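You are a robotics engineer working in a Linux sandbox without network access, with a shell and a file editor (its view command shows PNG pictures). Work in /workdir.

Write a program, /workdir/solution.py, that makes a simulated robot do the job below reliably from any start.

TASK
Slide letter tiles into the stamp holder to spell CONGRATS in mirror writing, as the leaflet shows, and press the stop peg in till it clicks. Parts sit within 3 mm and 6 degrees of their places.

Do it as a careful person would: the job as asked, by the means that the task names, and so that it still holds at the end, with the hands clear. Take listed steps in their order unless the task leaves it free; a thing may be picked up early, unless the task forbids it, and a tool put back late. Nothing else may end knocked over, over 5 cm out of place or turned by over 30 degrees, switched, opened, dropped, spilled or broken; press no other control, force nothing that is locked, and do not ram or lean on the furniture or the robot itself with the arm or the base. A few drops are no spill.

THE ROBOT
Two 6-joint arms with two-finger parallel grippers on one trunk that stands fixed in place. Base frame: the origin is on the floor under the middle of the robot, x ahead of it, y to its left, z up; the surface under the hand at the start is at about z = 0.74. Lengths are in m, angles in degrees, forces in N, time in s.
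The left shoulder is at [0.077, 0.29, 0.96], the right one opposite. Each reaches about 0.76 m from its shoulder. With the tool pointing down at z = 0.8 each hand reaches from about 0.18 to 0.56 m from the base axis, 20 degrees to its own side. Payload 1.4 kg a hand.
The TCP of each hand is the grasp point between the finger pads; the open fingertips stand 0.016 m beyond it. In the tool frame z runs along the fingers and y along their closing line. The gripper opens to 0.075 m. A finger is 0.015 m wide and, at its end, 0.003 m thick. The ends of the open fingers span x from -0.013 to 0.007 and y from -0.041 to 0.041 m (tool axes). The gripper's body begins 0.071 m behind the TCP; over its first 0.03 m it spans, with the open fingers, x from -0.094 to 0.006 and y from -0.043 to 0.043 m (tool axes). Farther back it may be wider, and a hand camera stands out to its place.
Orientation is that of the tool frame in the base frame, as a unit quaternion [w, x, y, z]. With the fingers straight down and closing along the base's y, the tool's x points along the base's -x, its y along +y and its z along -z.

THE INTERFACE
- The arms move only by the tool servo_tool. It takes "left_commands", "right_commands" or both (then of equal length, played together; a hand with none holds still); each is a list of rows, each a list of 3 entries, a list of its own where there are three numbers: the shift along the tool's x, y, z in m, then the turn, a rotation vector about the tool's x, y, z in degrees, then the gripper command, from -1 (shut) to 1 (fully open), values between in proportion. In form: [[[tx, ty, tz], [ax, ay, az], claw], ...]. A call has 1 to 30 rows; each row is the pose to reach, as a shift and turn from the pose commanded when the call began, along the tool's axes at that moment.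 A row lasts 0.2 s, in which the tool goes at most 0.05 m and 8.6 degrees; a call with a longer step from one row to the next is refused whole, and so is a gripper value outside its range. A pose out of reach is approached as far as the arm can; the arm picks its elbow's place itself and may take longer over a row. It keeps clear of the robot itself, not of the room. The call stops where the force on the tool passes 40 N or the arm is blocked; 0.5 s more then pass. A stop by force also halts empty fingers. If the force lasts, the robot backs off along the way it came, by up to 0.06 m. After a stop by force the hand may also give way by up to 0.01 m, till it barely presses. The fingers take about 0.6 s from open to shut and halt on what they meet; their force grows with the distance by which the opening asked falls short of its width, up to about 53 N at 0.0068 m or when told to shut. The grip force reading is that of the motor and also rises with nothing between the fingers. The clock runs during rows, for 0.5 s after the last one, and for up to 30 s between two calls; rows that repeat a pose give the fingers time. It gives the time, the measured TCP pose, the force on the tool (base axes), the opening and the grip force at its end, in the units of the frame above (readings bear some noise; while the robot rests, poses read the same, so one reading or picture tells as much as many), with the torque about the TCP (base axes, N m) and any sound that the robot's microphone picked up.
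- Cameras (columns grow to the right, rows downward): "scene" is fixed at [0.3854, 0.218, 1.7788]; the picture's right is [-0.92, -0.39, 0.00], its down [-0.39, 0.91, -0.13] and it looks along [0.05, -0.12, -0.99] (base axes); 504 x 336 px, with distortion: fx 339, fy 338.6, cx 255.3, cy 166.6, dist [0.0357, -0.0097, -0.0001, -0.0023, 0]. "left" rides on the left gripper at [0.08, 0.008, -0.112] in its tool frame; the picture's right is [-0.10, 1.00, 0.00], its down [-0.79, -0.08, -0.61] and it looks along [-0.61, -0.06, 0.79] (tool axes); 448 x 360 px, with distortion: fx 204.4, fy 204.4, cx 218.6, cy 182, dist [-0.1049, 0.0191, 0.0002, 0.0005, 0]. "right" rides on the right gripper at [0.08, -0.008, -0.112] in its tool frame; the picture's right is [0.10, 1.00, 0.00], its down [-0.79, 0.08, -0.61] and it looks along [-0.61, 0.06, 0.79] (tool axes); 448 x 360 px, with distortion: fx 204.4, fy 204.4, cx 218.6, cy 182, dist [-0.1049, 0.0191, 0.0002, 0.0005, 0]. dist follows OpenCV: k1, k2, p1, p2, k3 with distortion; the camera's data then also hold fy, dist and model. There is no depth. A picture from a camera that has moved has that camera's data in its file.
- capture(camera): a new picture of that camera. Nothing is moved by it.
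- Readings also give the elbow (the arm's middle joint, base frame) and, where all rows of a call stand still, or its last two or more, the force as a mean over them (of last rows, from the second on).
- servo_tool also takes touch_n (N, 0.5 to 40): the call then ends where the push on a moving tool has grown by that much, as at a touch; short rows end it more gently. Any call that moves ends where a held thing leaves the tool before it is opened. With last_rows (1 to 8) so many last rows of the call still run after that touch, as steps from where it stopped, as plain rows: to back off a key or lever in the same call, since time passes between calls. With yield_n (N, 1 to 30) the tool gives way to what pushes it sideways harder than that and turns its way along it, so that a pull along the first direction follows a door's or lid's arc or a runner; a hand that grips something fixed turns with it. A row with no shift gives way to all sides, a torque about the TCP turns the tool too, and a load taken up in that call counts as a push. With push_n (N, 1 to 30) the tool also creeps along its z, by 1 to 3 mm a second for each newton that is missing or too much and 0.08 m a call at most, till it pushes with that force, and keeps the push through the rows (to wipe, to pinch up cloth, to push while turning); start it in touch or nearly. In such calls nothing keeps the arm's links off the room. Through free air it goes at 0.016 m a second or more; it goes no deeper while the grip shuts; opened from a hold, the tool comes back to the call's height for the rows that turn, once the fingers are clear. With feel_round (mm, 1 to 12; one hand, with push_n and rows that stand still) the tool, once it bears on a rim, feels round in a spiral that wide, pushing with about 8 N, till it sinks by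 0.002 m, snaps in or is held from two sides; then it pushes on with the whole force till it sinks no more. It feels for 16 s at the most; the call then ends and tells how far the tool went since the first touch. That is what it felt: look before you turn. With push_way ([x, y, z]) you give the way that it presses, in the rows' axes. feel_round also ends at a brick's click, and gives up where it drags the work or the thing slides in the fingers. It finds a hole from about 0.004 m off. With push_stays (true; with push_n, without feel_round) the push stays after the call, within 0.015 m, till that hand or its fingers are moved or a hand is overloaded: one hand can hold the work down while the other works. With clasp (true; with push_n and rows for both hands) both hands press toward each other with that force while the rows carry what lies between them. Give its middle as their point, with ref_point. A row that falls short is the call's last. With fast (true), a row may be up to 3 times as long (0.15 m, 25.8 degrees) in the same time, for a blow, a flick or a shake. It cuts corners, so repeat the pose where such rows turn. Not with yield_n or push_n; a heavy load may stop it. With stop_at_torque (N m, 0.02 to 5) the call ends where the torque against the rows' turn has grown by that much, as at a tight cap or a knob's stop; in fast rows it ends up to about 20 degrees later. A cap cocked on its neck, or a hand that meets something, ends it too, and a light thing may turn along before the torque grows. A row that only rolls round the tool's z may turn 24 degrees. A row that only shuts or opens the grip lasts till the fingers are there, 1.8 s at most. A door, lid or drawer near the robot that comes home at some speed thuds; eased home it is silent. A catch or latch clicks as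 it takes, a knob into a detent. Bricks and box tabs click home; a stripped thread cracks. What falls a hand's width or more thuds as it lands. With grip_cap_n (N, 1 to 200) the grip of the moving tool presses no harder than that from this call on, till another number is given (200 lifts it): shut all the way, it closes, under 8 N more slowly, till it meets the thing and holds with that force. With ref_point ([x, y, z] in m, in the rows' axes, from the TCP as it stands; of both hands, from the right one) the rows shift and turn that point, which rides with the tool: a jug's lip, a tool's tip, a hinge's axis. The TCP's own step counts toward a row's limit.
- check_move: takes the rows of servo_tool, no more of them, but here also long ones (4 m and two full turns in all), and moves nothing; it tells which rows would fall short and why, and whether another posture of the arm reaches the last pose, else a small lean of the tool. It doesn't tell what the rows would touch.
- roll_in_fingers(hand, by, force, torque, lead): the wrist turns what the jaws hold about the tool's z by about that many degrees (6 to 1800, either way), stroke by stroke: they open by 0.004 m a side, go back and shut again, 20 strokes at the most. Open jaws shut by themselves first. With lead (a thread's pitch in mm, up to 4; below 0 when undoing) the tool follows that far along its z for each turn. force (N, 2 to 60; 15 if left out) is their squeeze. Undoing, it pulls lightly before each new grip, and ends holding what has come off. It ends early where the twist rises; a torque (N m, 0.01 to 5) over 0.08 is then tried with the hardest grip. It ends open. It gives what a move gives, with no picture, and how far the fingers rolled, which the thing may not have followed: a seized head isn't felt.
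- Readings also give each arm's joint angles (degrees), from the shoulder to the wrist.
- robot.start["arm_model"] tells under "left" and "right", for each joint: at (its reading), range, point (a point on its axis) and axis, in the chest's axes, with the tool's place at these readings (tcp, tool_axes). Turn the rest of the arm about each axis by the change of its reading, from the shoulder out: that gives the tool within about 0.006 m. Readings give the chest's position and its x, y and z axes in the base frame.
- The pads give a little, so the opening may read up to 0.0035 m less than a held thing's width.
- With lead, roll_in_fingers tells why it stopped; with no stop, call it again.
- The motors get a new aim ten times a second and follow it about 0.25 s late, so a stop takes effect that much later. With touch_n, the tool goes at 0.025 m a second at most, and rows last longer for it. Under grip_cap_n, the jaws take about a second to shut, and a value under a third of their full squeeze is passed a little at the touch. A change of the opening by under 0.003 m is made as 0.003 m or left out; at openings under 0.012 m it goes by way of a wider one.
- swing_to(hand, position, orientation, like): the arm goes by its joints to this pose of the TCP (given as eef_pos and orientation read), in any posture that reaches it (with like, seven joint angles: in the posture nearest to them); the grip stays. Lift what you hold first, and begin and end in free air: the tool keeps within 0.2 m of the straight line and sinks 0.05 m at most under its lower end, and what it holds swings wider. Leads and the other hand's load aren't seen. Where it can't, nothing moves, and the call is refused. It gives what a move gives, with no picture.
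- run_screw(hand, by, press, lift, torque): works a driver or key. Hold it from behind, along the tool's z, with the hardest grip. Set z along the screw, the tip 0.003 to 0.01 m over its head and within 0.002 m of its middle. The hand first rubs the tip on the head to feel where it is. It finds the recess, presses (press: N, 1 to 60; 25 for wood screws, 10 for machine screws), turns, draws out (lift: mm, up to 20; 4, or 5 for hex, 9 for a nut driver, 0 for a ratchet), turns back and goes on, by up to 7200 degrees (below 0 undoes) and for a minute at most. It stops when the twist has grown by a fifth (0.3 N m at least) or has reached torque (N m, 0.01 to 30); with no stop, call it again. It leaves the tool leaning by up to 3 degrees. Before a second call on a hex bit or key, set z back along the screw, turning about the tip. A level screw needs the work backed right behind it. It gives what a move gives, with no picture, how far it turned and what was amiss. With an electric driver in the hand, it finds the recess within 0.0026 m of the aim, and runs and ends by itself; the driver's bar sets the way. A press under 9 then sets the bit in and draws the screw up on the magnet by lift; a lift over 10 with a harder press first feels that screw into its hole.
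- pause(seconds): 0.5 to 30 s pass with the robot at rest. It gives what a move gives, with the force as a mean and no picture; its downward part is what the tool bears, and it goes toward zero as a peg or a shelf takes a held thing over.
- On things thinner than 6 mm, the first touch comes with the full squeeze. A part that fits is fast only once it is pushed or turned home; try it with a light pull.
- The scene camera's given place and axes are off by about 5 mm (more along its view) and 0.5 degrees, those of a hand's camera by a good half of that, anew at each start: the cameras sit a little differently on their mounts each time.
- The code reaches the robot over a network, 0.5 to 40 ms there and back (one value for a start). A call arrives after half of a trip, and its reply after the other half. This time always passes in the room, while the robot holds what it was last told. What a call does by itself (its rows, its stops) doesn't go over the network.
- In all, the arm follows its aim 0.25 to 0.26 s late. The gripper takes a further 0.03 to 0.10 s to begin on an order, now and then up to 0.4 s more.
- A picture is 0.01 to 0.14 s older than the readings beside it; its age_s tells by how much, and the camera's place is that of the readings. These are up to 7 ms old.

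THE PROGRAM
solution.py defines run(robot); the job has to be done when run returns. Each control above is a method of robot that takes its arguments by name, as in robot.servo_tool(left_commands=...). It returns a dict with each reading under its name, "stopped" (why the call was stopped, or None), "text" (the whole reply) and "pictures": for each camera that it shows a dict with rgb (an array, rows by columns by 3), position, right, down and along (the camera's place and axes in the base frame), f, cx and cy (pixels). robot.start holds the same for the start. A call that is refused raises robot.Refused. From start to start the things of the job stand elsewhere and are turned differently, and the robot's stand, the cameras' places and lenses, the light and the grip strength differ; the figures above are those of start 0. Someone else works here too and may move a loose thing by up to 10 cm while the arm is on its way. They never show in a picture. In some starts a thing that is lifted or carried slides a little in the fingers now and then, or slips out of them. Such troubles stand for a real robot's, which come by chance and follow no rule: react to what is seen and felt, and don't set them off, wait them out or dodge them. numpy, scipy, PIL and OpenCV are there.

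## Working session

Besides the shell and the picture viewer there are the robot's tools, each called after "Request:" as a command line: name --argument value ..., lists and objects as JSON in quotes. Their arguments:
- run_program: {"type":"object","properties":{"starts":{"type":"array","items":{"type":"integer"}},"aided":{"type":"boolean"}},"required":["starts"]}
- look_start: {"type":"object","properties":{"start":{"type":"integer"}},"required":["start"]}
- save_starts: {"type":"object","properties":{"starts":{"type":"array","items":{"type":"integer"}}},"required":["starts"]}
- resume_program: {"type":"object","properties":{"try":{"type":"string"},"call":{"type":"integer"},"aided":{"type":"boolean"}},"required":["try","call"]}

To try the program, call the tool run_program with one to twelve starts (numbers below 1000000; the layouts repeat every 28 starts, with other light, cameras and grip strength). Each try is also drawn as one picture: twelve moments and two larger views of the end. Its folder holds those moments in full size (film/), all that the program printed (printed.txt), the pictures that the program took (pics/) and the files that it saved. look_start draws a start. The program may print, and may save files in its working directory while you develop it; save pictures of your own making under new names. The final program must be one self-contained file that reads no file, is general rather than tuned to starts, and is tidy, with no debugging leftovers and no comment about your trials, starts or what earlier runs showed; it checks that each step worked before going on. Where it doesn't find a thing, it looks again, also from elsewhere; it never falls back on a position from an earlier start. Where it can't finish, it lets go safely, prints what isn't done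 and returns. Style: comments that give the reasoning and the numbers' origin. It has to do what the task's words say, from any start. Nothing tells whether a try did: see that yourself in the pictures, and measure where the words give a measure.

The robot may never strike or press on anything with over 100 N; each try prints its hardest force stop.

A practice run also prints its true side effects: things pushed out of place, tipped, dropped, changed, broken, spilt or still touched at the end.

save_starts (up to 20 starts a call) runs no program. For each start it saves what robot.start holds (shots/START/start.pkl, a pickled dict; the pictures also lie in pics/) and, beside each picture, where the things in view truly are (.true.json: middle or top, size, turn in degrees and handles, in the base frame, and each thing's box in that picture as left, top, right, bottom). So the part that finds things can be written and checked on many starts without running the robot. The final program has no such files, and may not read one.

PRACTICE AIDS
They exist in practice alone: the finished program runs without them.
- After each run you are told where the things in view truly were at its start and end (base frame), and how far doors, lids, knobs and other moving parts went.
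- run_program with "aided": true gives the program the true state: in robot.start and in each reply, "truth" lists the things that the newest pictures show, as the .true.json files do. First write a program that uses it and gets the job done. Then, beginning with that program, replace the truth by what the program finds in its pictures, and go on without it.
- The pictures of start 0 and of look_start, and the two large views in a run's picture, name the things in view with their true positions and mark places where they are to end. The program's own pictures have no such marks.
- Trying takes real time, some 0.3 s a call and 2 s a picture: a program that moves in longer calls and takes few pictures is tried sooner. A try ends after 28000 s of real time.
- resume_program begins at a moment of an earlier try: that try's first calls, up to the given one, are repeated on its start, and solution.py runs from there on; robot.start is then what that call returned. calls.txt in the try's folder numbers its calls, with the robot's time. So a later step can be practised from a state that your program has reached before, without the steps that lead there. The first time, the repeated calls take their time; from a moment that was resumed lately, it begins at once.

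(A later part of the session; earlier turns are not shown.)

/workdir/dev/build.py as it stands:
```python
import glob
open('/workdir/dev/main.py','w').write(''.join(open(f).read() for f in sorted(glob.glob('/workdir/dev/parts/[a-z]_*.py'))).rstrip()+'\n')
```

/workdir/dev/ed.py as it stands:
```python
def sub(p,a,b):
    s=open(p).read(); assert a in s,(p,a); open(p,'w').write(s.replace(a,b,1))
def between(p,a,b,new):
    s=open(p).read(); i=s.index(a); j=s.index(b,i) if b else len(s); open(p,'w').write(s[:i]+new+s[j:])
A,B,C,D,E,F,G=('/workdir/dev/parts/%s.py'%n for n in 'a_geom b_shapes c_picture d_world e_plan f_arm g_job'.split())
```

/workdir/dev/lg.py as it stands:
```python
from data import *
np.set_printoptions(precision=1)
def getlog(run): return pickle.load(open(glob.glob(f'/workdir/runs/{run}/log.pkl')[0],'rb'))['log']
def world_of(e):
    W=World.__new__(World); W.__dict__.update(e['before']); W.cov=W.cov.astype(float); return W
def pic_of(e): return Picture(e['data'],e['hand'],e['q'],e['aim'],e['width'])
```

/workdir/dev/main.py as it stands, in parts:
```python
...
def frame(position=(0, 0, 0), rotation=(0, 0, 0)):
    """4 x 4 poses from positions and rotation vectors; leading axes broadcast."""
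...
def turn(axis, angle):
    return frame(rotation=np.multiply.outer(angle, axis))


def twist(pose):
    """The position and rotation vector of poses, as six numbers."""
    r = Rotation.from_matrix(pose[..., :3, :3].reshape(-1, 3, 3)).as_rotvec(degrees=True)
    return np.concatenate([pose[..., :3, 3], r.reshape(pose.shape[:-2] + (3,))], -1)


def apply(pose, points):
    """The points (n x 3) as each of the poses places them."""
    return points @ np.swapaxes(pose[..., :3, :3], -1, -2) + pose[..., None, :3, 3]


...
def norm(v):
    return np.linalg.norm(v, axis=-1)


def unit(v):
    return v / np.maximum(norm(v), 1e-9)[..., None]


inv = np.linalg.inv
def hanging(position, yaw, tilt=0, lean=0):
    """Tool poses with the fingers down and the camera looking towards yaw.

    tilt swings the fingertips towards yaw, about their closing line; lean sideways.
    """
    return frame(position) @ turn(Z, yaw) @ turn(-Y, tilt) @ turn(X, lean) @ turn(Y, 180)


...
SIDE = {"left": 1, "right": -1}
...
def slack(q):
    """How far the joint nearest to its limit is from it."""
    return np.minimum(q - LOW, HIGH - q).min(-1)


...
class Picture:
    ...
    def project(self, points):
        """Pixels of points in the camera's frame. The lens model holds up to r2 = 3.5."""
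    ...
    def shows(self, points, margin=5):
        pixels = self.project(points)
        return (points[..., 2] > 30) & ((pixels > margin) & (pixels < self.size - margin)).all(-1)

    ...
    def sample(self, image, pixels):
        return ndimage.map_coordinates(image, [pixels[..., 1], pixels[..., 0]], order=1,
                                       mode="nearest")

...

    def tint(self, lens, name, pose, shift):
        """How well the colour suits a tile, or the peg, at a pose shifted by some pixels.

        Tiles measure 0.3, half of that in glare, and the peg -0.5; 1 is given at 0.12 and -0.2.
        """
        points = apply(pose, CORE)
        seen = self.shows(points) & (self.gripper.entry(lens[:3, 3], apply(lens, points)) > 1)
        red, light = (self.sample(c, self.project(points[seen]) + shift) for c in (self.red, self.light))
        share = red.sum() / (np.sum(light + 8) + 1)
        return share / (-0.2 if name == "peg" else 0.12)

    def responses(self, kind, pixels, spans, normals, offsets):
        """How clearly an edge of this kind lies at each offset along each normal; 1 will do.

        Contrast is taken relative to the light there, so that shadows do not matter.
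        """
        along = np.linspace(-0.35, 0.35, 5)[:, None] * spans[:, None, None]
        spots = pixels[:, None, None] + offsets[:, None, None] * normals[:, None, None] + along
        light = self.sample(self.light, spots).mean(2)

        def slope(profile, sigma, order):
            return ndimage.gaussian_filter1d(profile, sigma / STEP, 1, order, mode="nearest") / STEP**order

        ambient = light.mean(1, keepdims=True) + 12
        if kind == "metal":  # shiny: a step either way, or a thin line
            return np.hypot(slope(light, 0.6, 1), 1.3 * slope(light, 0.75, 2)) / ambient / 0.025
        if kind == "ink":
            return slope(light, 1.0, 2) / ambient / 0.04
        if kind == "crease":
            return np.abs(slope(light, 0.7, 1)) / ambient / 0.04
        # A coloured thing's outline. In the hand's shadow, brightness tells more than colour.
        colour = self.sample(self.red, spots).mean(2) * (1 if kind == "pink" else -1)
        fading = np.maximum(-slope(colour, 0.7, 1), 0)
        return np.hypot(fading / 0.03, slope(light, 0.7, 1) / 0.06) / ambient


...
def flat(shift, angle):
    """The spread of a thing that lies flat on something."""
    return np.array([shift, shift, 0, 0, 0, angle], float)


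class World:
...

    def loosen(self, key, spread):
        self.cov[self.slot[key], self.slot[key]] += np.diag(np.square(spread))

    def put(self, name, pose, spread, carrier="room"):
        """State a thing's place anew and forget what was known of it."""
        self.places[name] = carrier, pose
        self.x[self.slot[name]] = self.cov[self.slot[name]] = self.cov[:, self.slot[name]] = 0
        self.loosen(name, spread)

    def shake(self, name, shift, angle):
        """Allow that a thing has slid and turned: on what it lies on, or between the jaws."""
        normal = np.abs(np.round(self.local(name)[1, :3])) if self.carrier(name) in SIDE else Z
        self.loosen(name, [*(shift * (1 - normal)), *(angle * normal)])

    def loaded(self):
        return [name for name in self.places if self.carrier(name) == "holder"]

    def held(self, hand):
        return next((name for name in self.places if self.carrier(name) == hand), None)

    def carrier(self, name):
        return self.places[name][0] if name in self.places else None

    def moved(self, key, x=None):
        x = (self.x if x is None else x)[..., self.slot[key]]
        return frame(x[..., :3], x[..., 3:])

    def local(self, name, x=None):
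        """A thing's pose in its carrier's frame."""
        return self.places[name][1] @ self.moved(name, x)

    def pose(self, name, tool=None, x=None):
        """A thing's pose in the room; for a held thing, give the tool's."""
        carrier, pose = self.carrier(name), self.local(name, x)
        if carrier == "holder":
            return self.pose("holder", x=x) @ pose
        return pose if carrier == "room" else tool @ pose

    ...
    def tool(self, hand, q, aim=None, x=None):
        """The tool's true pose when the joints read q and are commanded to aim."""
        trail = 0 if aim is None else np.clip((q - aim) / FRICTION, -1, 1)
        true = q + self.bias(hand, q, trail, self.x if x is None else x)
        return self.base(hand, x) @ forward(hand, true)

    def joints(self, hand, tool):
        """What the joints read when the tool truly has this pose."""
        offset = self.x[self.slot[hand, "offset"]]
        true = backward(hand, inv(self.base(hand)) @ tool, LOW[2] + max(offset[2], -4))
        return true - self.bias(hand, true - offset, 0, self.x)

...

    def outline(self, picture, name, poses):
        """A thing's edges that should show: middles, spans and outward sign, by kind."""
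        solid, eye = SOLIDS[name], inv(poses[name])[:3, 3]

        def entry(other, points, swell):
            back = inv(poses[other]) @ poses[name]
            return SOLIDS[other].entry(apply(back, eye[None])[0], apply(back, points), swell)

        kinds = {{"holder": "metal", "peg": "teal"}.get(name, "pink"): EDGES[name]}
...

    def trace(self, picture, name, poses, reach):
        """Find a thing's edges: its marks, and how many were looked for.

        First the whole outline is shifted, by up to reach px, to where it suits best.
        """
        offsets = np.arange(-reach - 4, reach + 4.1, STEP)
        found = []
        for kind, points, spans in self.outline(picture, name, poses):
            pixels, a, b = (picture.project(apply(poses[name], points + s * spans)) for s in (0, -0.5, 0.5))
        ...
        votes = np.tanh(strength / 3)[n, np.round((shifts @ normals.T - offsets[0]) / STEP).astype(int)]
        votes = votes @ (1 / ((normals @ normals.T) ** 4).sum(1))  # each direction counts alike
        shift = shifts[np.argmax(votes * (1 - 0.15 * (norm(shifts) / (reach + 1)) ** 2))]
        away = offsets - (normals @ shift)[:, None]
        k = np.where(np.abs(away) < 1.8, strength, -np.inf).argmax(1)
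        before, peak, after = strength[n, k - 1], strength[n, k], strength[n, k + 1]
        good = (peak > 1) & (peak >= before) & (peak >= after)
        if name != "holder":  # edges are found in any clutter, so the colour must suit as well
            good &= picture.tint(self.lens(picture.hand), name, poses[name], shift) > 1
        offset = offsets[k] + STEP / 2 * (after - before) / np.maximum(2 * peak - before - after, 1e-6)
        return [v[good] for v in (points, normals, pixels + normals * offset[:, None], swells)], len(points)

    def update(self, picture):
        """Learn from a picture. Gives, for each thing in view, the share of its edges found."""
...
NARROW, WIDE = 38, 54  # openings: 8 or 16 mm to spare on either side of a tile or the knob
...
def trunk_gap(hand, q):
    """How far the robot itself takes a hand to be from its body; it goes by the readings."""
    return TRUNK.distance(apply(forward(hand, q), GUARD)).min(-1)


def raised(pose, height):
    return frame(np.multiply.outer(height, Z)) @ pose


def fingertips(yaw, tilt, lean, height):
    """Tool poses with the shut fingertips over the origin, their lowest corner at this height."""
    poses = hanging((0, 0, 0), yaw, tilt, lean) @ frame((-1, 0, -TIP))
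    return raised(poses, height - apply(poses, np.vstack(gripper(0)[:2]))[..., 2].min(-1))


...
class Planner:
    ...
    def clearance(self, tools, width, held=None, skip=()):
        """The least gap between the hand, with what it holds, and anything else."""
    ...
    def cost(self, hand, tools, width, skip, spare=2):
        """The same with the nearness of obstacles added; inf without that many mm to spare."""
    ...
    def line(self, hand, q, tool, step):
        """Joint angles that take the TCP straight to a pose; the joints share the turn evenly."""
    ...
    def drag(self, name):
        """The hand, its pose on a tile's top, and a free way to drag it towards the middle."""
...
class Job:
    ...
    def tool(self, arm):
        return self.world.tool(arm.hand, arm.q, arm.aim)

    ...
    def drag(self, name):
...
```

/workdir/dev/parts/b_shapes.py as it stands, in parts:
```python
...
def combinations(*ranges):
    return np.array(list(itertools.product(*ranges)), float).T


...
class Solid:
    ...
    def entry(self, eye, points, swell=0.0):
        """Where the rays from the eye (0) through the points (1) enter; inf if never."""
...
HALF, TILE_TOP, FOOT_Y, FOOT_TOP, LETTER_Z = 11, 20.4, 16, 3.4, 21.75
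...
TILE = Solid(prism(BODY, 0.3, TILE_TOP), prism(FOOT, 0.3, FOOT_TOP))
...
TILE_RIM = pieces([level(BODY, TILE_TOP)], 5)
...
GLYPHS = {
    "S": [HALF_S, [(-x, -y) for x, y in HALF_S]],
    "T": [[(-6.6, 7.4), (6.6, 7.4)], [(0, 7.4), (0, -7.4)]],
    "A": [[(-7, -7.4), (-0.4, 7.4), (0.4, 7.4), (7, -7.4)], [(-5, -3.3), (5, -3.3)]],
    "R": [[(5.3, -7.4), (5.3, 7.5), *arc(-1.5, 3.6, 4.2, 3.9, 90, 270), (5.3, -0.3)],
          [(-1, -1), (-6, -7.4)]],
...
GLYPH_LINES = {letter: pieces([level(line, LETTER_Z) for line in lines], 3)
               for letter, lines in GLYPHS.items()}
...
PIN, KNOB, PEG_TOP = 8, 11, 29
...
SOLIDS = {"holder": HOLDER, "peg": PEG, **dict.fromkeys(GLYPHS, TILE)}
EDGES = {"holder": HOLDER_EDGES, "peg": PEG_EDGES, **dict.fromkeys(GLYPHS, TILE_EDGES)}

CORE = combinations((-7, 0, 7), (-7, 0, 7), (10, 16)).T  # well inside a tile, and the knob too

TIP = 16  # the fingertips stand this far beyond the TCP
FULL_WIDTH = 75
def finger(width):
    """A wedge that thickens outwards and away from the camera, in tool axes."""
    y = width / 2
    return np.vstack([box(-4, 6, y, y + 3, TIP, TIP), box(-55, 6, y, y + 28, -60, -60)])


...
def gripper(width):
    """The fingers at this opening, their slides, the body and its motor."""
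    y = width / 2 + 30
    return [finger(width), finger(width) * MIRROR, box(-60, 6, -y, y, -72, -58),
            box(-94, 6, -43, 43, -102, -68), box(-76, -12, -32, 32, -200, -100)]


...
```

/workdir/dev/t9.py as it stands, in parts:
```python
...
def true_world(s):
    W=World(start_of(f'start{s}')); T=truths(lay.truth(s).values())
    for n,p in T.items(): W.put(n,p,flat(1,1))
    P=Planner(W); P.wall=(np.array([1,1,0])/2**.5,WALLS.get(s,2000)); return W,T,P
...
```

```bash
cd /workdir/dev && cat > t29.py <<'EOF'
from t9 import *
np.set_printoptions(precision=1)
for s,n in ((8,'G'),(18,'G'),(6,'S'),(11,'S'),(15,'O'),(16,'S'),(20,'S'),(21,'R'),(21,'C')):
    W,T,P=true_world(s); print(s,n,twist(T[n])[[0,1,5]])
    try:
        h,t,way=P.drag(n); q=W.joints(h,t); print('   drag',h,q,way,'gap',trunk_gap(h,q),P.cost(h,t[None],0,[n]))
    except Trouble as e: print('  ',e)
    if s in (8,18):
        yaw,tilt=combinations(range(0,360,90),range(-50,61,5))
        poses=hanging((0,0,0),yaw,tilt)@frame((0,0,6-TIP)); poses=raised(poses,8.5-apply(poses,finger(0))[...,2].min(-1))
        for h in SIDE:
            t=T[n]@poses; q=W.joints(h,t); ok=(slack(q)>0)&(norm(W.tool(h,q)[:,:3,3]-t[:,:3,3])<1)
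            g=trunk_gap(h,q); c=P.clearance(t,NARROW,skip=[n])
            for i in np.flatnonzero(ok&(g>-8)): print('     ',h,yaw[i],tilt[i],q[i],'trunk %.0f clear %.0f'%(g[i],c[i]))
        yaw,tilt,lean=combinations(range(0,360,15),range(-50,61,10),range(-50,51,10)); t=frame(T[n][:3,3])@fingertips(yaw,tilt,lean,LETTER_Z)
        for h in SIDE:
            q=W.joints(h,t); ok=(slack(q)>3)&(norm(W.tool(h,q)[:,:3,3]-t[:,:3,3])<1); g=np.minimum(trunk_gap(h,q),trunk_gap(h,W.joints(h,raised(t,35)))); c=P.clearance(t,0,skip=[n])
            for i in np.argsort(-np.where(ok&(c>3),g,-99))[:4]: print('   tip',h,yaw[i],tilt[i],lean[i],q[i],'trunk %.0f clear %.0f'%(g[i],c[i]))
EOF
python t29.py
```

```text
8 G [ 176. -238.  -37.]
   drag right [ 13.7  32.7 131.5  45.7  -7.   11.8] [65.1 69.2  0. ] gap 16.962635920861345 [1.]
      right 0.0 -50.0 [ -8.4  51.3 124.9  50.9 -21.5  19.4] trunk 1 clear -51
      right 0.0 -45.0 [ -7.6  46.2 129.   46.6 -20.4  21.8] trunk -1 clear -37
      right 0.0 -40.0 [ -6.5  41.2 133.   42.3 -19.1  24.3] trunk -4 clear -22
      right 0.0 -35.0 [ -5.2  36.2 137.   38.2 -17.6  26.9] trunk -6 clear -8
      right 0.0 -30.0 [ -3.7  31.1 141.   34.3 -16.   29.6] trunk -8 clear -1
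   tip left 345.0 -20.0 -40.0 [-62.6  64.   69.1  23.6  39.5 -63.2] trunk 7 clear 22
   tip left 0.0 0.0 -30.0 [-70.2  51.6  84.5  14.5  10.3 -73. ] trunk 7 clear 22
   tip left 0.0 0.0 -20.0 [-71.3  57.8  67.5  34.8   6.9 -72.6] trunk 7 clear 22
   tip left 0.0 0.0 -10.0 [-72.4  70.2  40.5  59.1   3.6 -72.7] trunk 7 clear 22
   tip right 0.0 -50.0 0.0 [ 12.3  53.  113.3  63.8  -9.5   7.9] trunk 8 clear 7
   tip right 0.0 -40.0 0.0 [ 13.1  43.1 121.9  54.9  -8.5  10. ] trunk 8 clear 20
   tip right 345.0 -20.0 -40.0 [ 33.2  43.2 120.2  59.4  13.3  45.8] trunk 7 clear 22
   tip right 0.0 -10.0 0.0 [ 17.9  12.6 148.2  29.2  -3.3  17.6] trunk 7 clear 22
18 G [ 178. -203.  159.]
   G is out of reach
      right 180.0 -50.0 [  8.1  53.1 118.5  55.3 -22.   19.6] trunk 16 clear -41
      right 180.0 -45.0 [  8.9  48.2 122.6  50.8 -20.8  22.1] trunk 15 clear -30
      right 180.0 -40.0 [  9.9  43.3 126.8  46.3 -19.4  24.6] trunk 15 clear -24
      right 180.0 -35.0 [ 11.   38.5 130.9  42.  -17.9  27.1] trunk 12 clear -18
      right 180.0 -30.0 [ 12.4  33.7 134.9  37.8 -16.2  29.7] trunk 9 clear -11
      right 180.0 -25.0 [ 14.   28.9 138.8  33.7 -14.3  32.4] trunk 6 clear -5
      right 180.0 -20.0 [ 15.9  24.2 142.6  29.9 -12.1  35.2] trunk 2 clear 1
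      right 180.0 -15.0 [ 18.1  19.7 146.4  26.2  -9.7  38.1] trunk -1 clear 7
      right 180.0 -10.0 [ 20.7  15.2 149.9  22.7  -6.9  41.2] trunk -5 clear 8
   tip left 0.0 0.0 -30.0 [-68.5  45.9  95.9   9.2  11.1 -71.4] trunk 9 clear 14
   tip left 345.0 -30.0 -30.0 [-60.2  72.1  51.2  52.3  42.  -54.9] trunk 9 clear 5
   tip left 0.0 0.0 -20.0 [-69.7  50.7  81.5  28.2   7.4 -71. ] trunk 9 clear 19
   tip left 0.0 0.0 -10.0 [-70.9  59.   62.6  48.2   3.9 -71.3] trunk 9 clear 22
   tip right 0.0 -50.0 0.0 [ 18.8  53.9 110.2  65.  -14.5  12.2] trunk 10 clear 5
   tip right 0.0 -40.0 0.0 [ 19.8  44.1 118.9  55.8 -12.8  15.3] trunk 10 clear 14
   tip right 0.0 0.0 0.0 [ 30.8   5.3 153.1  21.8  -0.3  30.8] trunk 9 clear 22
   tip right 0.0 -10.0 0.0 [ 26.6  14.8 144.8  29.7  -4.8  26.2] trunk 9 clear 22
6 S [ 692.  139. -130.]
   drag left [-14.7  68.   53.7  14.7 -10.4 -33.4] [-31.8 -89.5   0. ] gap 362.8359723434801 [0.2]
11 S [ 715.   59. -139.]
   drag left [-25.8  76.9  47.4   5.3  -8.2  82.8] [-93.4 -17.5   0. ] gap 364.1736746285319 [0.3]
15 O [676.  87. -60.]
   drag left [-24.4  67.6  59.3  12.8  -5.9  82.6] [-80.1 -51.    0. ] gap 347.45196145890037 [0.2]
16 S [ 739.  113. -151.]
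   drag left [-19.8  76.9  47.6   4.7  -3.5  86.8] [-79.3 -52.3   0. ] gap 387.6574833925566 [0.3]
20 S [ 700.   48. -137.]
   drag left [-25.4  71.8  56.8  -0.2  -1.5  75.5] [-93.8 -15.    0. ] gap 354.86236324289564 [0.2]
21 R [728. 132.  18.]
   drag left [-16.5  75.4  43.8   9.  -16.6 -29.3] [-88.1 -35.5   0. ] gap 397.38623700236474 [0.5]
21 C [664. 156. -45.]
   drag left [-12.9  63.7  59.9  15.7   1.5   1.5] [-81.8 -48.3   0. ] gap 340.46632420452056 [0.1]
```

```bash
cd /workdir/dev && python - <<'EOF'
from ed import *
# --- tint with occlusion
between(C,"    def tint(self","    def responses",'''    def tint(self, name, pixels):
        """How well the colour at these pixels suits a tile, or the peg; 1 will do.

        Tiles measure 0.3, half of that in glare, and the peg -0.5.
        """
        share = self.sample(self.red, pixels).sum() / (np.sum(self.sample(self.light, pixels) + 8) + 1)
        return share / (-0.2 if name == "peg" else 0.12)

''')
sub(B,'CORE = combinations((-7, 0, 7), (-7, 0, 7), (10, 16)).T  # well inside a tile, and the knob too','CORE = combinations((-7, 0, 7), (-7, 0, 7), (11, 17)).T  # well inside a tile, and the knob too')
between(D,"    def outline(self","    def trace(self",'''    def entry(self, poses, name, points, other, swell):
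        """Where the camera's rays through a thing's points enter another thing."""
        back = inv(poses[other])
        return SOLIDS[other].entry(back[:3, 3], apply(back @ poses[name], points), swell)

    def unhidden(self, picture, poses, name, points):
        """Which of a thing's points neither the hand nor another thing hides."""
        lens, held = self.lens(picture.hand), self.carrier(name) == picture.hand
        keep = picture.shows(apply(poses[name], points))
        keep &= picture.gripper.entry(lens[:3, 3], apply(lens @ poses[name], points), -0.5 if held else 3) > 1
        for other in poses.keys() - {name} if keep.any() else ():
            keep &= self.entry(poses, name, points, other, 1 if name == "holder" else -0.7) > 1
        return keep

    def outline(self, picture, name, poses):
        """A thing's edges that should show, by kind: middles, and spans that keep it to one side."""
        solid, eye = SOLIDS[name], inv(poses[name])[:3, 3]
        kinds = {{"holder": "metal", "peg": "teal"}.get(name, "pink"): EDGES[name]}
        if name in GLYPHS:
            # Seen close and from low down, the raised letter's flanks mislead; the top's rim doesn't.
            low = norm(eye) < 170 and eye[2] - TILE_TOP < 0.65 * norm(eye - TILE_TOP * Z)
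            kinds.update({"crease": TILE_RIM} if low else {"ink": GLYPH_LINES[name]})
        for kind, (points, spans) in kinds.items():
            across = unit(np.cross(spans, points - eye))
            outer, inner = (np.isfinite(solid.entry(eye, points + s * across)) for s in (0.2, -0.2))
            sign = np.where(outer, -1, 1)[:, None]
            if kind in ("pink", "teal"):  # colour shows only the silhouette
                keep = outer != inner
            else:
                keep = (solid.entry(eye, points, -0.1) > 0.999) & (outer & inner | (kind != "crease"))
            points, spans, across = points[keep], (sign * spans)[keep], (sign * across)[keep]
            keep = self.unhidden(picture, poses, name, points)
            for other in poses.keys() & GLYPHS.keys() - {name} if kind == "pink" else ():
                keep &= np.isinf(self.entry(poses, name, points + 2 * across, other, 0))  # pink on pink
            if keep.any():
                yield kind, points[keep], spans[keep]

''')
sub(D,'''            good &= picture.tint(self.lens(picture.hand), name, poses[name], shift) > 1
''','''            core = CORE + PIN * Z * (name == "peg")
            core = apply(poses[name], core[self.unhidden(picture, poses, name, core)])
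            good &= picture.tint(name, picture.project(core) + shift) > 1
''')
between(D,"    def loosen(self","    def put(self",'''    def loosen(self, key, spread):
        """Add doubt: six spreads, or rows of six that each are one way of erring."""
        ways = np.diag(spread) if np.ndim(spread) == 1 else spread
        self.cov[self.slot[key], self.slot[key]] += ways.T @ ways

''')
between(D,"    def shake(self","    def loaded(self",'''    def shake(self, name, shift, angle):
        """Allow that a thing has slid and turned: on what it lies on, or between the jaws."""
        if self.carrier(name) not in SIDE:
            return self.loosen(name, flat(shift, angle))
        # Along the line of sight only its size would tell, and that misleads by 2 mm;
        # so it is taken to slide mostly across that line.
        back = inv(self.local(name))
        normal, sight = back[:3, 1], unit((back @ self.lens(self.carrier(name)))[:3, 3] - PINCH)
        across = unit(np.cross(normal, sight))
        shifts = shift * across, shift / 5 * np.cross(normal, across), np.radians(angle) * np.cross(PINCH, normal)
        return self.loosen(name, np.hstack([shifts, np.outer((0, 0, angle), normal)]))

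    def touch(self, name, hand, q, aim, height):
        """Learn from a held tile's foot resting at a height; this tells how far off it is."""
        def lowest(x):
            return apply(self.pose(name, self.tool(hand, q, aim, x), x), TILE.corners)[..., 2].min(-1) - 0.3

        slope = (lowest(self.x + 1e-3 * np.eye(len(self.x))) - lowest(self.x)) / 1e-3
        gain = self.cov @ slope / (slope @ self.cov @ slope + 0.5**2)
        self.x += gain * (height - lowest(self.x))
        self.cov -= np.outer(gain, slope @ self.cov)

''')
sub(B,"TIP = 16 ","PINCH = 14 * Z  # about where the jaws hold a thing\nTIP = 16 ")
EOF
python build.py; cat > t30.py <<'EOF'
from lg import *
# replay from a take on, through the snaps of one carry
run,a,b=sys.argv[1],int(sys.argv[2]),int(sys.argv[3])
L=[e for e in getlog(run) if e['kind']=='snap' and a<=e['n']<=b]
W=world_of(L[0]); n=L[0]['name']; W.put(n,W.local(n),np.full(6,0.4),W.carrier(n)); W.shake(n,1,1)
for e in L:
    if W.carrier(n)!=e['before']['places'][n][0]: break
    P=pic_of(e); sh=W.update(P); t=W.tool(P.hand,P.q,P.aim); E=inv(W.pose('holder'))@W.pose(n,t); h,tt=e['T']['holder'],e['T'][n]
    old=world_of(e); old.update(P); E0=inv(old.pose('holder'))@old.pose(n,old.tool(P.hand,P.q,P.aim))
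    tr=apply(turn(Z,-h[1]),(tt[0]-h[0]*(1,1,0))[None])[0]; c=np.array([[0,0,15. if n=='peg' else 12.]])
    print(e['n'],round(sh.get(n,-1),2),twist(W.local(n))[:3],'err',apply(E,c)[0]-tr,'old',apply(E0,c)[0]-tr,'tilt',round(norm(twist(E)[3:5]),1),tt[2])
EOF
python t30.py 019_start12 261 304;  python t30.py 019_start12 211 228; python t30.py 019_start22 522 603; python t30.py 019_start7 570 620
```

```text
261 0.97 [11.2  0.2 22.6] err [2.3 1.1 1. ] old [2.4 1.1 1.2] tilt 1.3 0
263 1.0 [11.1  0.2 22.6] err [ 0.4 -0.3  0.8] old [0.4 0.2 1. ] tilt 0.7 2
265 1.0 [11.   0.2 22.5] err [1.  0.8 0.7] old [1.1 1.5 1. ] tilt 0.5 2
267 1.0 [10.9  0.2 22.5] err [0.3 1.2 1.1] old [0.3 2.2 1.5] tilt 0.4 1
269 1.0 [10.9  0.2 22.5] err [0.3 0.8 1.1] old [0.3 1.9 1.5] tilt 0.7 1
271 1.0 [10.9  0.2 22.4] err [0.5 0.8 1. ] old [0.5 2.3 1.5] tilt 0.8 1
273 1.0 [10.9  0.2 22.4] err [0.1 1.3 1.1] old [0.1 2.9 1.7] tilt 0.5 2
275 0.97 [10.9  0.2 22.3] err [0.1 1.7 1.1] old [0.2 3.7 1.8] tilt 1.2 1
277 1.0 [10.9  0.2 22.3] err [-0.3  1.7  1.4] old [-0.3  3.9  2.3] tilt 0.1 2
280 1.0 [10.9  0.2 22.2] err [0.2 0.9 1.7] old [0.2 3.2 2.6] tilt 0.1 3
282 1.0 [11.   0.2 22.2] err [0.1 0.7 1.3] old [0.  3.4 2.3] tilt 0.4 2
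285 1.0 [11.   0.2 22.2] err [-0.   1.6  1.2] old [-0.   4.2  2. ] tilt 0.6 2
287 1.0 [11.   0.2 22.2] err [0.6 1.4 1.1] old [0.5 3.9 2.1] tilt 0.5 2
289 1.0 [11.   0.2 22.2] err [0.5 1.6 1.8] old [0.5 4.1 2.7] tilt 0.5 2
291 0.97 [11.   0.2 22.2] err [0.3 1.5 1.7] old [0.2 4.  2.6] tilt 0.2 2
293 1.0 [11.   0.2 22.2] err [0.1 1.9 1.3] old [0.  4.3 2.2] tilt 0.9 1
295 1.0 [11.   0.2 22.1] err [0.2 1.6 1.5] old [0.  4.3 2.5] tilt 0.6 2
297 0.97 [10.9  0.2 22.1] err [-0.4  1.9  1.5] old [-0.3  4.5  2.4] tilt 1.1 1
299 0.97 [11.   0.2 22.1] err [-0.3  1.3  1.3] old [-0.3  3.9  2.2] tilt 0.3 2
301 0.97 [10.9  0.2 22.1] err [0.3 2.5 1.7] old [0.3 5.2 2.6] tilt 0.9 2
304 0.97 [10.8  0.2 22.1] err [0.3 1.8 1.5] old [0.2 3.8 2.4] tilt 1.3 2
211 1.0 [11.2  0.1 22.1] err [0.7 1.  1.2] old [0.9 0.8 1.3] tilt 0.7 0
214 1.0 [11.3  0.1 22.1] err [-0.2  0.2  0. ] old [-0.2  0.7  0.2] tilt 1.2 1
216 0.91 [11.2  0.1 22. ] err [0.3 0.2 0.9] old [0.3 1.  1.1] tilt 0.6 1
221 0.91 [11.2  0.1 22. ] err [-0.   0.6  0.6] old [-0.   1.5  0.9] tilt 0.9 1
223 1.0 [11.3  0.1 21.9] err [-0.1 -0.5  0.7] old [-0.1  0.8  1.2] tilt 0.1 1
225 1.0 [11.4  0.2 21.9] err [-0.1  0.7  0.7] old [-0.1  2.1  1.2] tilt 0.3 1
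227 1.0 [11.4  0.2 21.7] err [0.2 0.9 0.9] old [0.2 2.4 1.5] tilt 0.6 1
522 1.0 [11.9 -0.1 30.5] err [ 1.2 -1.2  0.7] old [ 1.5 -1.2  0.8] tilt 1.1 0
525 0.96 [11.7 -0.  30.6] err [ 1.  -0.  -0.2] old [ 0.7  0.  -0. ] tilt 0.2 1
527 0.92 [11.4 -0.  30.7] err [ 1.8 -0.4 -0.7] old [ 1.3 -0.4 -0.5] tilt 1.3 1
536 0.8 [11.  -0.  30.8] err [ 1.1  0.4 -0.4] old [ 0.6  0.5 -0. ] tilt 2.0 2
539 0.88 [11.1 -0.  30.9] err [1.1 0.4 0.4] old [-0.5  0.4  1.3] tilt 1.7 2
541 1.0 [11. -0. 31.] err [ 0.7  1.4 -0.1] old [-0.3  1.9  0.5] tilt 2.9 2
543 0.89 [10.7 -0.  31.1] err [0.6 0.6 0.2] old [-0.2  1.1  0.8] tilt 2.4 3
547 1.0 [10.3 -0.  31.3] err [0.9 0.4 0.8] old [0.2 0.9 1.3] tilt 3.4 4
556 1.0 [10.2 -0.  31.3] err [1.  0.1 0.3] old [0.5 0.5 0.8] tilt 2.7 5
565 1.0 [10.1 -0.  31.3] err [0.4 0.5 0.2] old [-0.   0.9  0.5] tilt 3.1 5
575 0.95 [10.  -0.  31.4] err [0.6 0.6 0.4] old [0.1 0.9 0.8] tilt 2.0 6
577 1.0 [10.  -0.  31.4] err [ 1.6 -0.3  0.5] old [ 1.2 -0.1  0.9] tilt 0.8 8
579 1.0 [10.  -0.  31.4] err [ 1.1 -0.1  0.1] old [0.8 0.1 0.4] tilt 0.4 9
582 0.95 [10.  -0.  31.5] err [0.4 0.4 0. ] old [-0.   0.6  0.3] tilt 0.8 9
584 0.9 [ 9.8  0.  31.5] err [0.7 0.  0.1] old [0.4 0.2 0.4] tilt 1.4 9
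586 0.95 [ 9.7  0.  31.6] err [0.2 0.5 0.6] old [-0.1  0.7  0.9] tilt 1.3 7
589 1.0 [ 9.7  0.  31.5] err [ 0.8 -0.1  1. ] old [0.2 0.2 1.5] tilt 0.9 8
591 0.96 [ 9.7  0.  31.5] err [0.4 0.2 0.6] old [-0.2  0.2  1.1] tilt 1.0 9
593 0.91 [ 9.8 -0.  31.4] err [0.8 0.1 0.5] old [0.2 0.1 1. ] tilt 0.5 8
598 0.85 [ 9.5 -0.  31.4] err [ 0.6 -0.3  0.7] old [-0.1 -0.3  1.2] tilt 0.7 8
600 0.94 [ 9.4 -0.  31.4] err [0.8 0.1 0.3] old [0.2 0.1 0.8] tilt 1.6 5
603 0.95 [ 9.4 -0.  31.4] err [0.8 0.1 0.1] old [0.5 0.2 0.4] tilt 1.1 6
573 1.0 [14.2  0.  32.1] err [ 0.4 -0.6 -0.4] old [ 0.3 -0.6 -0.3] tilt 1.5 2
579 1.0 [13.9  0.  32.2] err [ 1.  -1.5  0.1] old [ 0.7 -1.5  0.1] tilt 1.9 3
582 1.0 [13.9  0.  32.2] err [ 0.2 -1.1  0.3] old [ 0.5 -1.   0.2] tilt 2.1 2
584 1.0 [13.8  0.  32.2] err [ 0.7 -1.1 -1.3] old [ 1.1 -1.1 -1.6] tilt 1.6 6
586 1.0 [14.   0.  32.2] err [ 1.9 -0.7 -1.2] old [ 2.4 -0.8 -1.5] tilt 1.0 7
595 1.0 [14.1  0.  32. ] err [ 1.4 -1.2 -1.2] old [ 2.  -1.2 -1.5] tilt 0.5 6
600 1.0 [14.1  0.  32.1] err [ 1.  -1.4 -0.8] old [ 1.7 -1.4 -1.2] tilt 0.4 7
609 1.0 [14.2  0.  32. ] err [ 0.3 -1.3 -1.6] old [ 1.  -1.4 -2.1] tilt 0.8 6
619 1.0 [14.2  0.1 32.1] err [ 1.8 -1.2 -1. ] old [ 2.6 -1.3 -1.3] tilt 0.4 6
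```

```bash
cd /workdir; ls; ls dev dev/parts; wc -l dev/parts/*.py; cat dev/mk.sh dev/build.py dev/ed.py dev/wrap.py
```

```text
dev
pics
runs
shots
solution.py
start0
dev:
__pycache__
build.py
cal1.py
cal2.py
cal3.py
cal4.py
crop.py
data.py
ed.py
fit_006_start8.pkl
fit_007_start0.pkl
fit_007_start24.pkl
fit_007_start27.pkl
fit_007_start5.pkl
fit_009_start8.pkl
full.py
glyph.pkl
glyph.py
grip.py
hold1.py
kdata.pkl
kin.py
lay.py
lay2.py
lay3.py
lg.py
m.png
main.py
mk.sh
mont.py
ov.py
ov0.png
ov16.png
parts
parts_017
parts_019
pb.py
res.pkl
show.py
sm.sh
st1.py
st2.py
st3.py
sv.py
t1.py
t10.py
t11.py
t12.py
t13.py
t14.py
t15.py
t16.py
t17.py
t18.py
t19.py
t2.py
t20.py
t21.py
t22.py
t23.py
t24.py
t25.py
t26.py
t27.py
t28.py
t29.py
t3.py
t30.py
t4.py
t5.py
t6.py
t7.py
t8.py
t9.py
vis.py
wrap.py

dev/parts:
__pycache__
a_geom.py
b_shapes.py
c_picture.py
d_world.py
e_plan.py
f_arm.py
g_job.py
  158 dev/parts/a_geom.py
  162 dev/parts/b_shapes.py
  157 dev/parts/c_picture.py
  396 dev/parts/d_world.py
  292 dev/parts/e_plan.py
   68 dev/parts/f_arm.py
  407 dev/parts/g_job.py
 1640 total
#!/bin/sh
cd /workdir; python dev/build.py; cat dev/main.py dev/wrap.py > solution.py; python -c "import ast;ast.parse(open('solution.py').read())" && python -c "import solution" 
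import glob
open('/workdir/dev/main.py','w').write(''.join(open(f).read() for f in sorted(glob.glob('/workdir/dev/parts/[a-z]_*.py'))).rstrip()+'\n')
def sub(p,a,b):
    s=open(p).read(); assert a in s,(p,a); open(p,'w').write(s.replace(a,b,1))
def between(p,a,b,new):
    s=open(p).read(); i=s.index(a); j=s.index(b,i) if b else len(s); open(p,'w').write(s[:i]+new+s[j:])
A,B,C,D,E,F,G=('/workdir/dev/parts/%s.py'%n for n in 'a_geom b_shapes c_picture d_world e_plan f_arm g_job'.split())

# ======== development wrapper: logs everything, never steers
import pickle as _pk, copy as _cp, time as _tm, traceback as _tb, sys as _sys
np.set_printoptions(suppress=True, precision=1, linewidth=200)
_LOG = []; _OUT = open('trace.txt', 'w')
def _say(*a): print(*a, file=_OUT, flush=True)
def _truths(tr):
    T = {}
    for t in tr or ():
        n = t['name']; n = n[7].upper() if 'tile' in n else {'stamp holder': 'holder', 'teal stop peg': 'peg'}.get(n, n)
        if n: T[n] = (np.array(t['centre']) * 1e3 - TABLE, t.get('yaw', 0), t.get('tilt', 0), t.get('foot_top_z', [0])[0] * 1e3 - 740)
    return T
class _Robot:
    def __init__(s, r): s.r = r; s.start = r.start; s.Refused = r.Refused; s.n = 0; s.T = {}; s.T0 = {}; s.data = None
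    def __getattr__(s, k):
        def f(**kw):
            s.n += 1; r = getattr(s.r, k)(**kw)
            if k == 'capture': s.T.update(_truths(r.get('truth'))); s.T0 = {**s.T, **s.T0}; s.data = r['pictures'][kw['camera']]
            else:
                extra = [l for l in r['text'].split('\n') if not l.startswith(('time', 'left_', 'right_', 'chest', 'head pan', 'left joints', 'right joints'))]
                if extra: _say('  call', s.n, k, extra)
                _LOG.append(dict(n=s.n, kind=k, reply={a: b for a, b in r.items() if a not in ('pictures', 'truth')}, kw=kw))
            return r
        return f
_snap = Job.snap
def _snap2(s, arm):
    W = s.world; before = _cp.deepcopy(W.__dict__ | {'lines': None, 'tried': None}); before['cov'] = before['cov'].astype(np.float32)
    out = _snap(s, arm); R = s.robot; f = _sys._getframe(1)
    while f.f_code.co_name in ('confirm', 'felt'): f = f.f_back
    name = f.f_locals.get('name')
    _LOG.append(dict(n=R.n, kind='snap', before=before, data=R.data, hand=arm.hand, q=arm.q, aim=arm.aim, width=arm.width, T=dict(R.T), where=f.f_code.co_name, name=name))
    msg = f'{R.n:4d} {f.f_code.co_name} {arm.hand[0]} {name or ""} w{arm.width:.1f} '
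    if name in W.places and 'holder' in W.places and W.carrier(name) in ('room', 'holder', arm.hand):
        P = W.pose(name, s.tool(arm))
        msg += f'share {out.get(name, -1):.2f} h {out.get("holder", -1):.2f} '
        msg += f'inhand {twist(inv(s.tool(arm)) @ P)[:3]} ' if f.f_code.co_name == 'take' else f'est {twist(inv(W.pose("holder")) @ P)} '
        if name in R.T and 'holder' in R.T:
            h, t = R.T['holder'], R.T[name]
            msg += f'true {apply(turn(Z, -h[1]), (t[0] - h[0])[None])[0][:2]} z{t[3]:.0f} yaw{(t[1] - h[1] + 180) % 360 - 180:.0f} tilt{t[2]:.0f}'
    if f.f_code.co_name != 'survey': _say(msg, 'F', np.array(arm.reply[arm.hand + '_contact_force']), 'strain', arm.aim - arm.q)
    return out
Job.snap = _snap2
_sv = Job.survey
def _sv2(s):
    _say('== survey [] at call', s.robot.n); _sv(s); L = s.world.lines; b = max(L, key=lambda l: l[0])
    _say('   wall', round(b[0], 1), b[1] * 100, b[2], 'second', round(max(l[0] for l in L if l[1] @ b[1] < .9), 1), 'holder', np.sort(s.world.tried)[-3:] * 100, 'missing', set(SOLIDS) - set(s.world.places))
Job.survey = _sv2
def _step(k):
    g = getattr(Job, k)
    def f(s, *a, **kw):
        _say(f'== {k} {[x for x in a if isinstance(x, str)]} at call {s.robot.n}')
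        try: return g(s, *a, **kw)
        except Trouble as e: _say('!! trouble', e) if not getattr(e, 'said', 0) else 0; e.said = 1; raise
    setattr(Job, k, f)
for _k in ('take', 'seat', 'slide', 'stand_down', 'drag', 'recover', 'search', 'draw_holder', 'refind_holder'):
    if hasattr(Job, _k): _step(_k)
_run = run
def run(robot):
    t0 = _tm.process_time(); R = _Robot(robot)
    try: _run(R)
    except Exception: _say(_tb.format_exc()); print(_tb.format_exc()[-600:])
    _say('end', {n: (R.T[n][0] - t[0]).round().tolist() for n, t in R.T0.items() if n not in (*WORD, 'peg') and norm(R.T[n][0] - t[0]) > 2})
    _say('cpu', round(_tm.process_time() - t0), 'calls', R.n)
    _pk.dump(dict(log=_LOG, start={k: v for k, v in robot.start.items()}), open('log.pkl', 'wb'))
```

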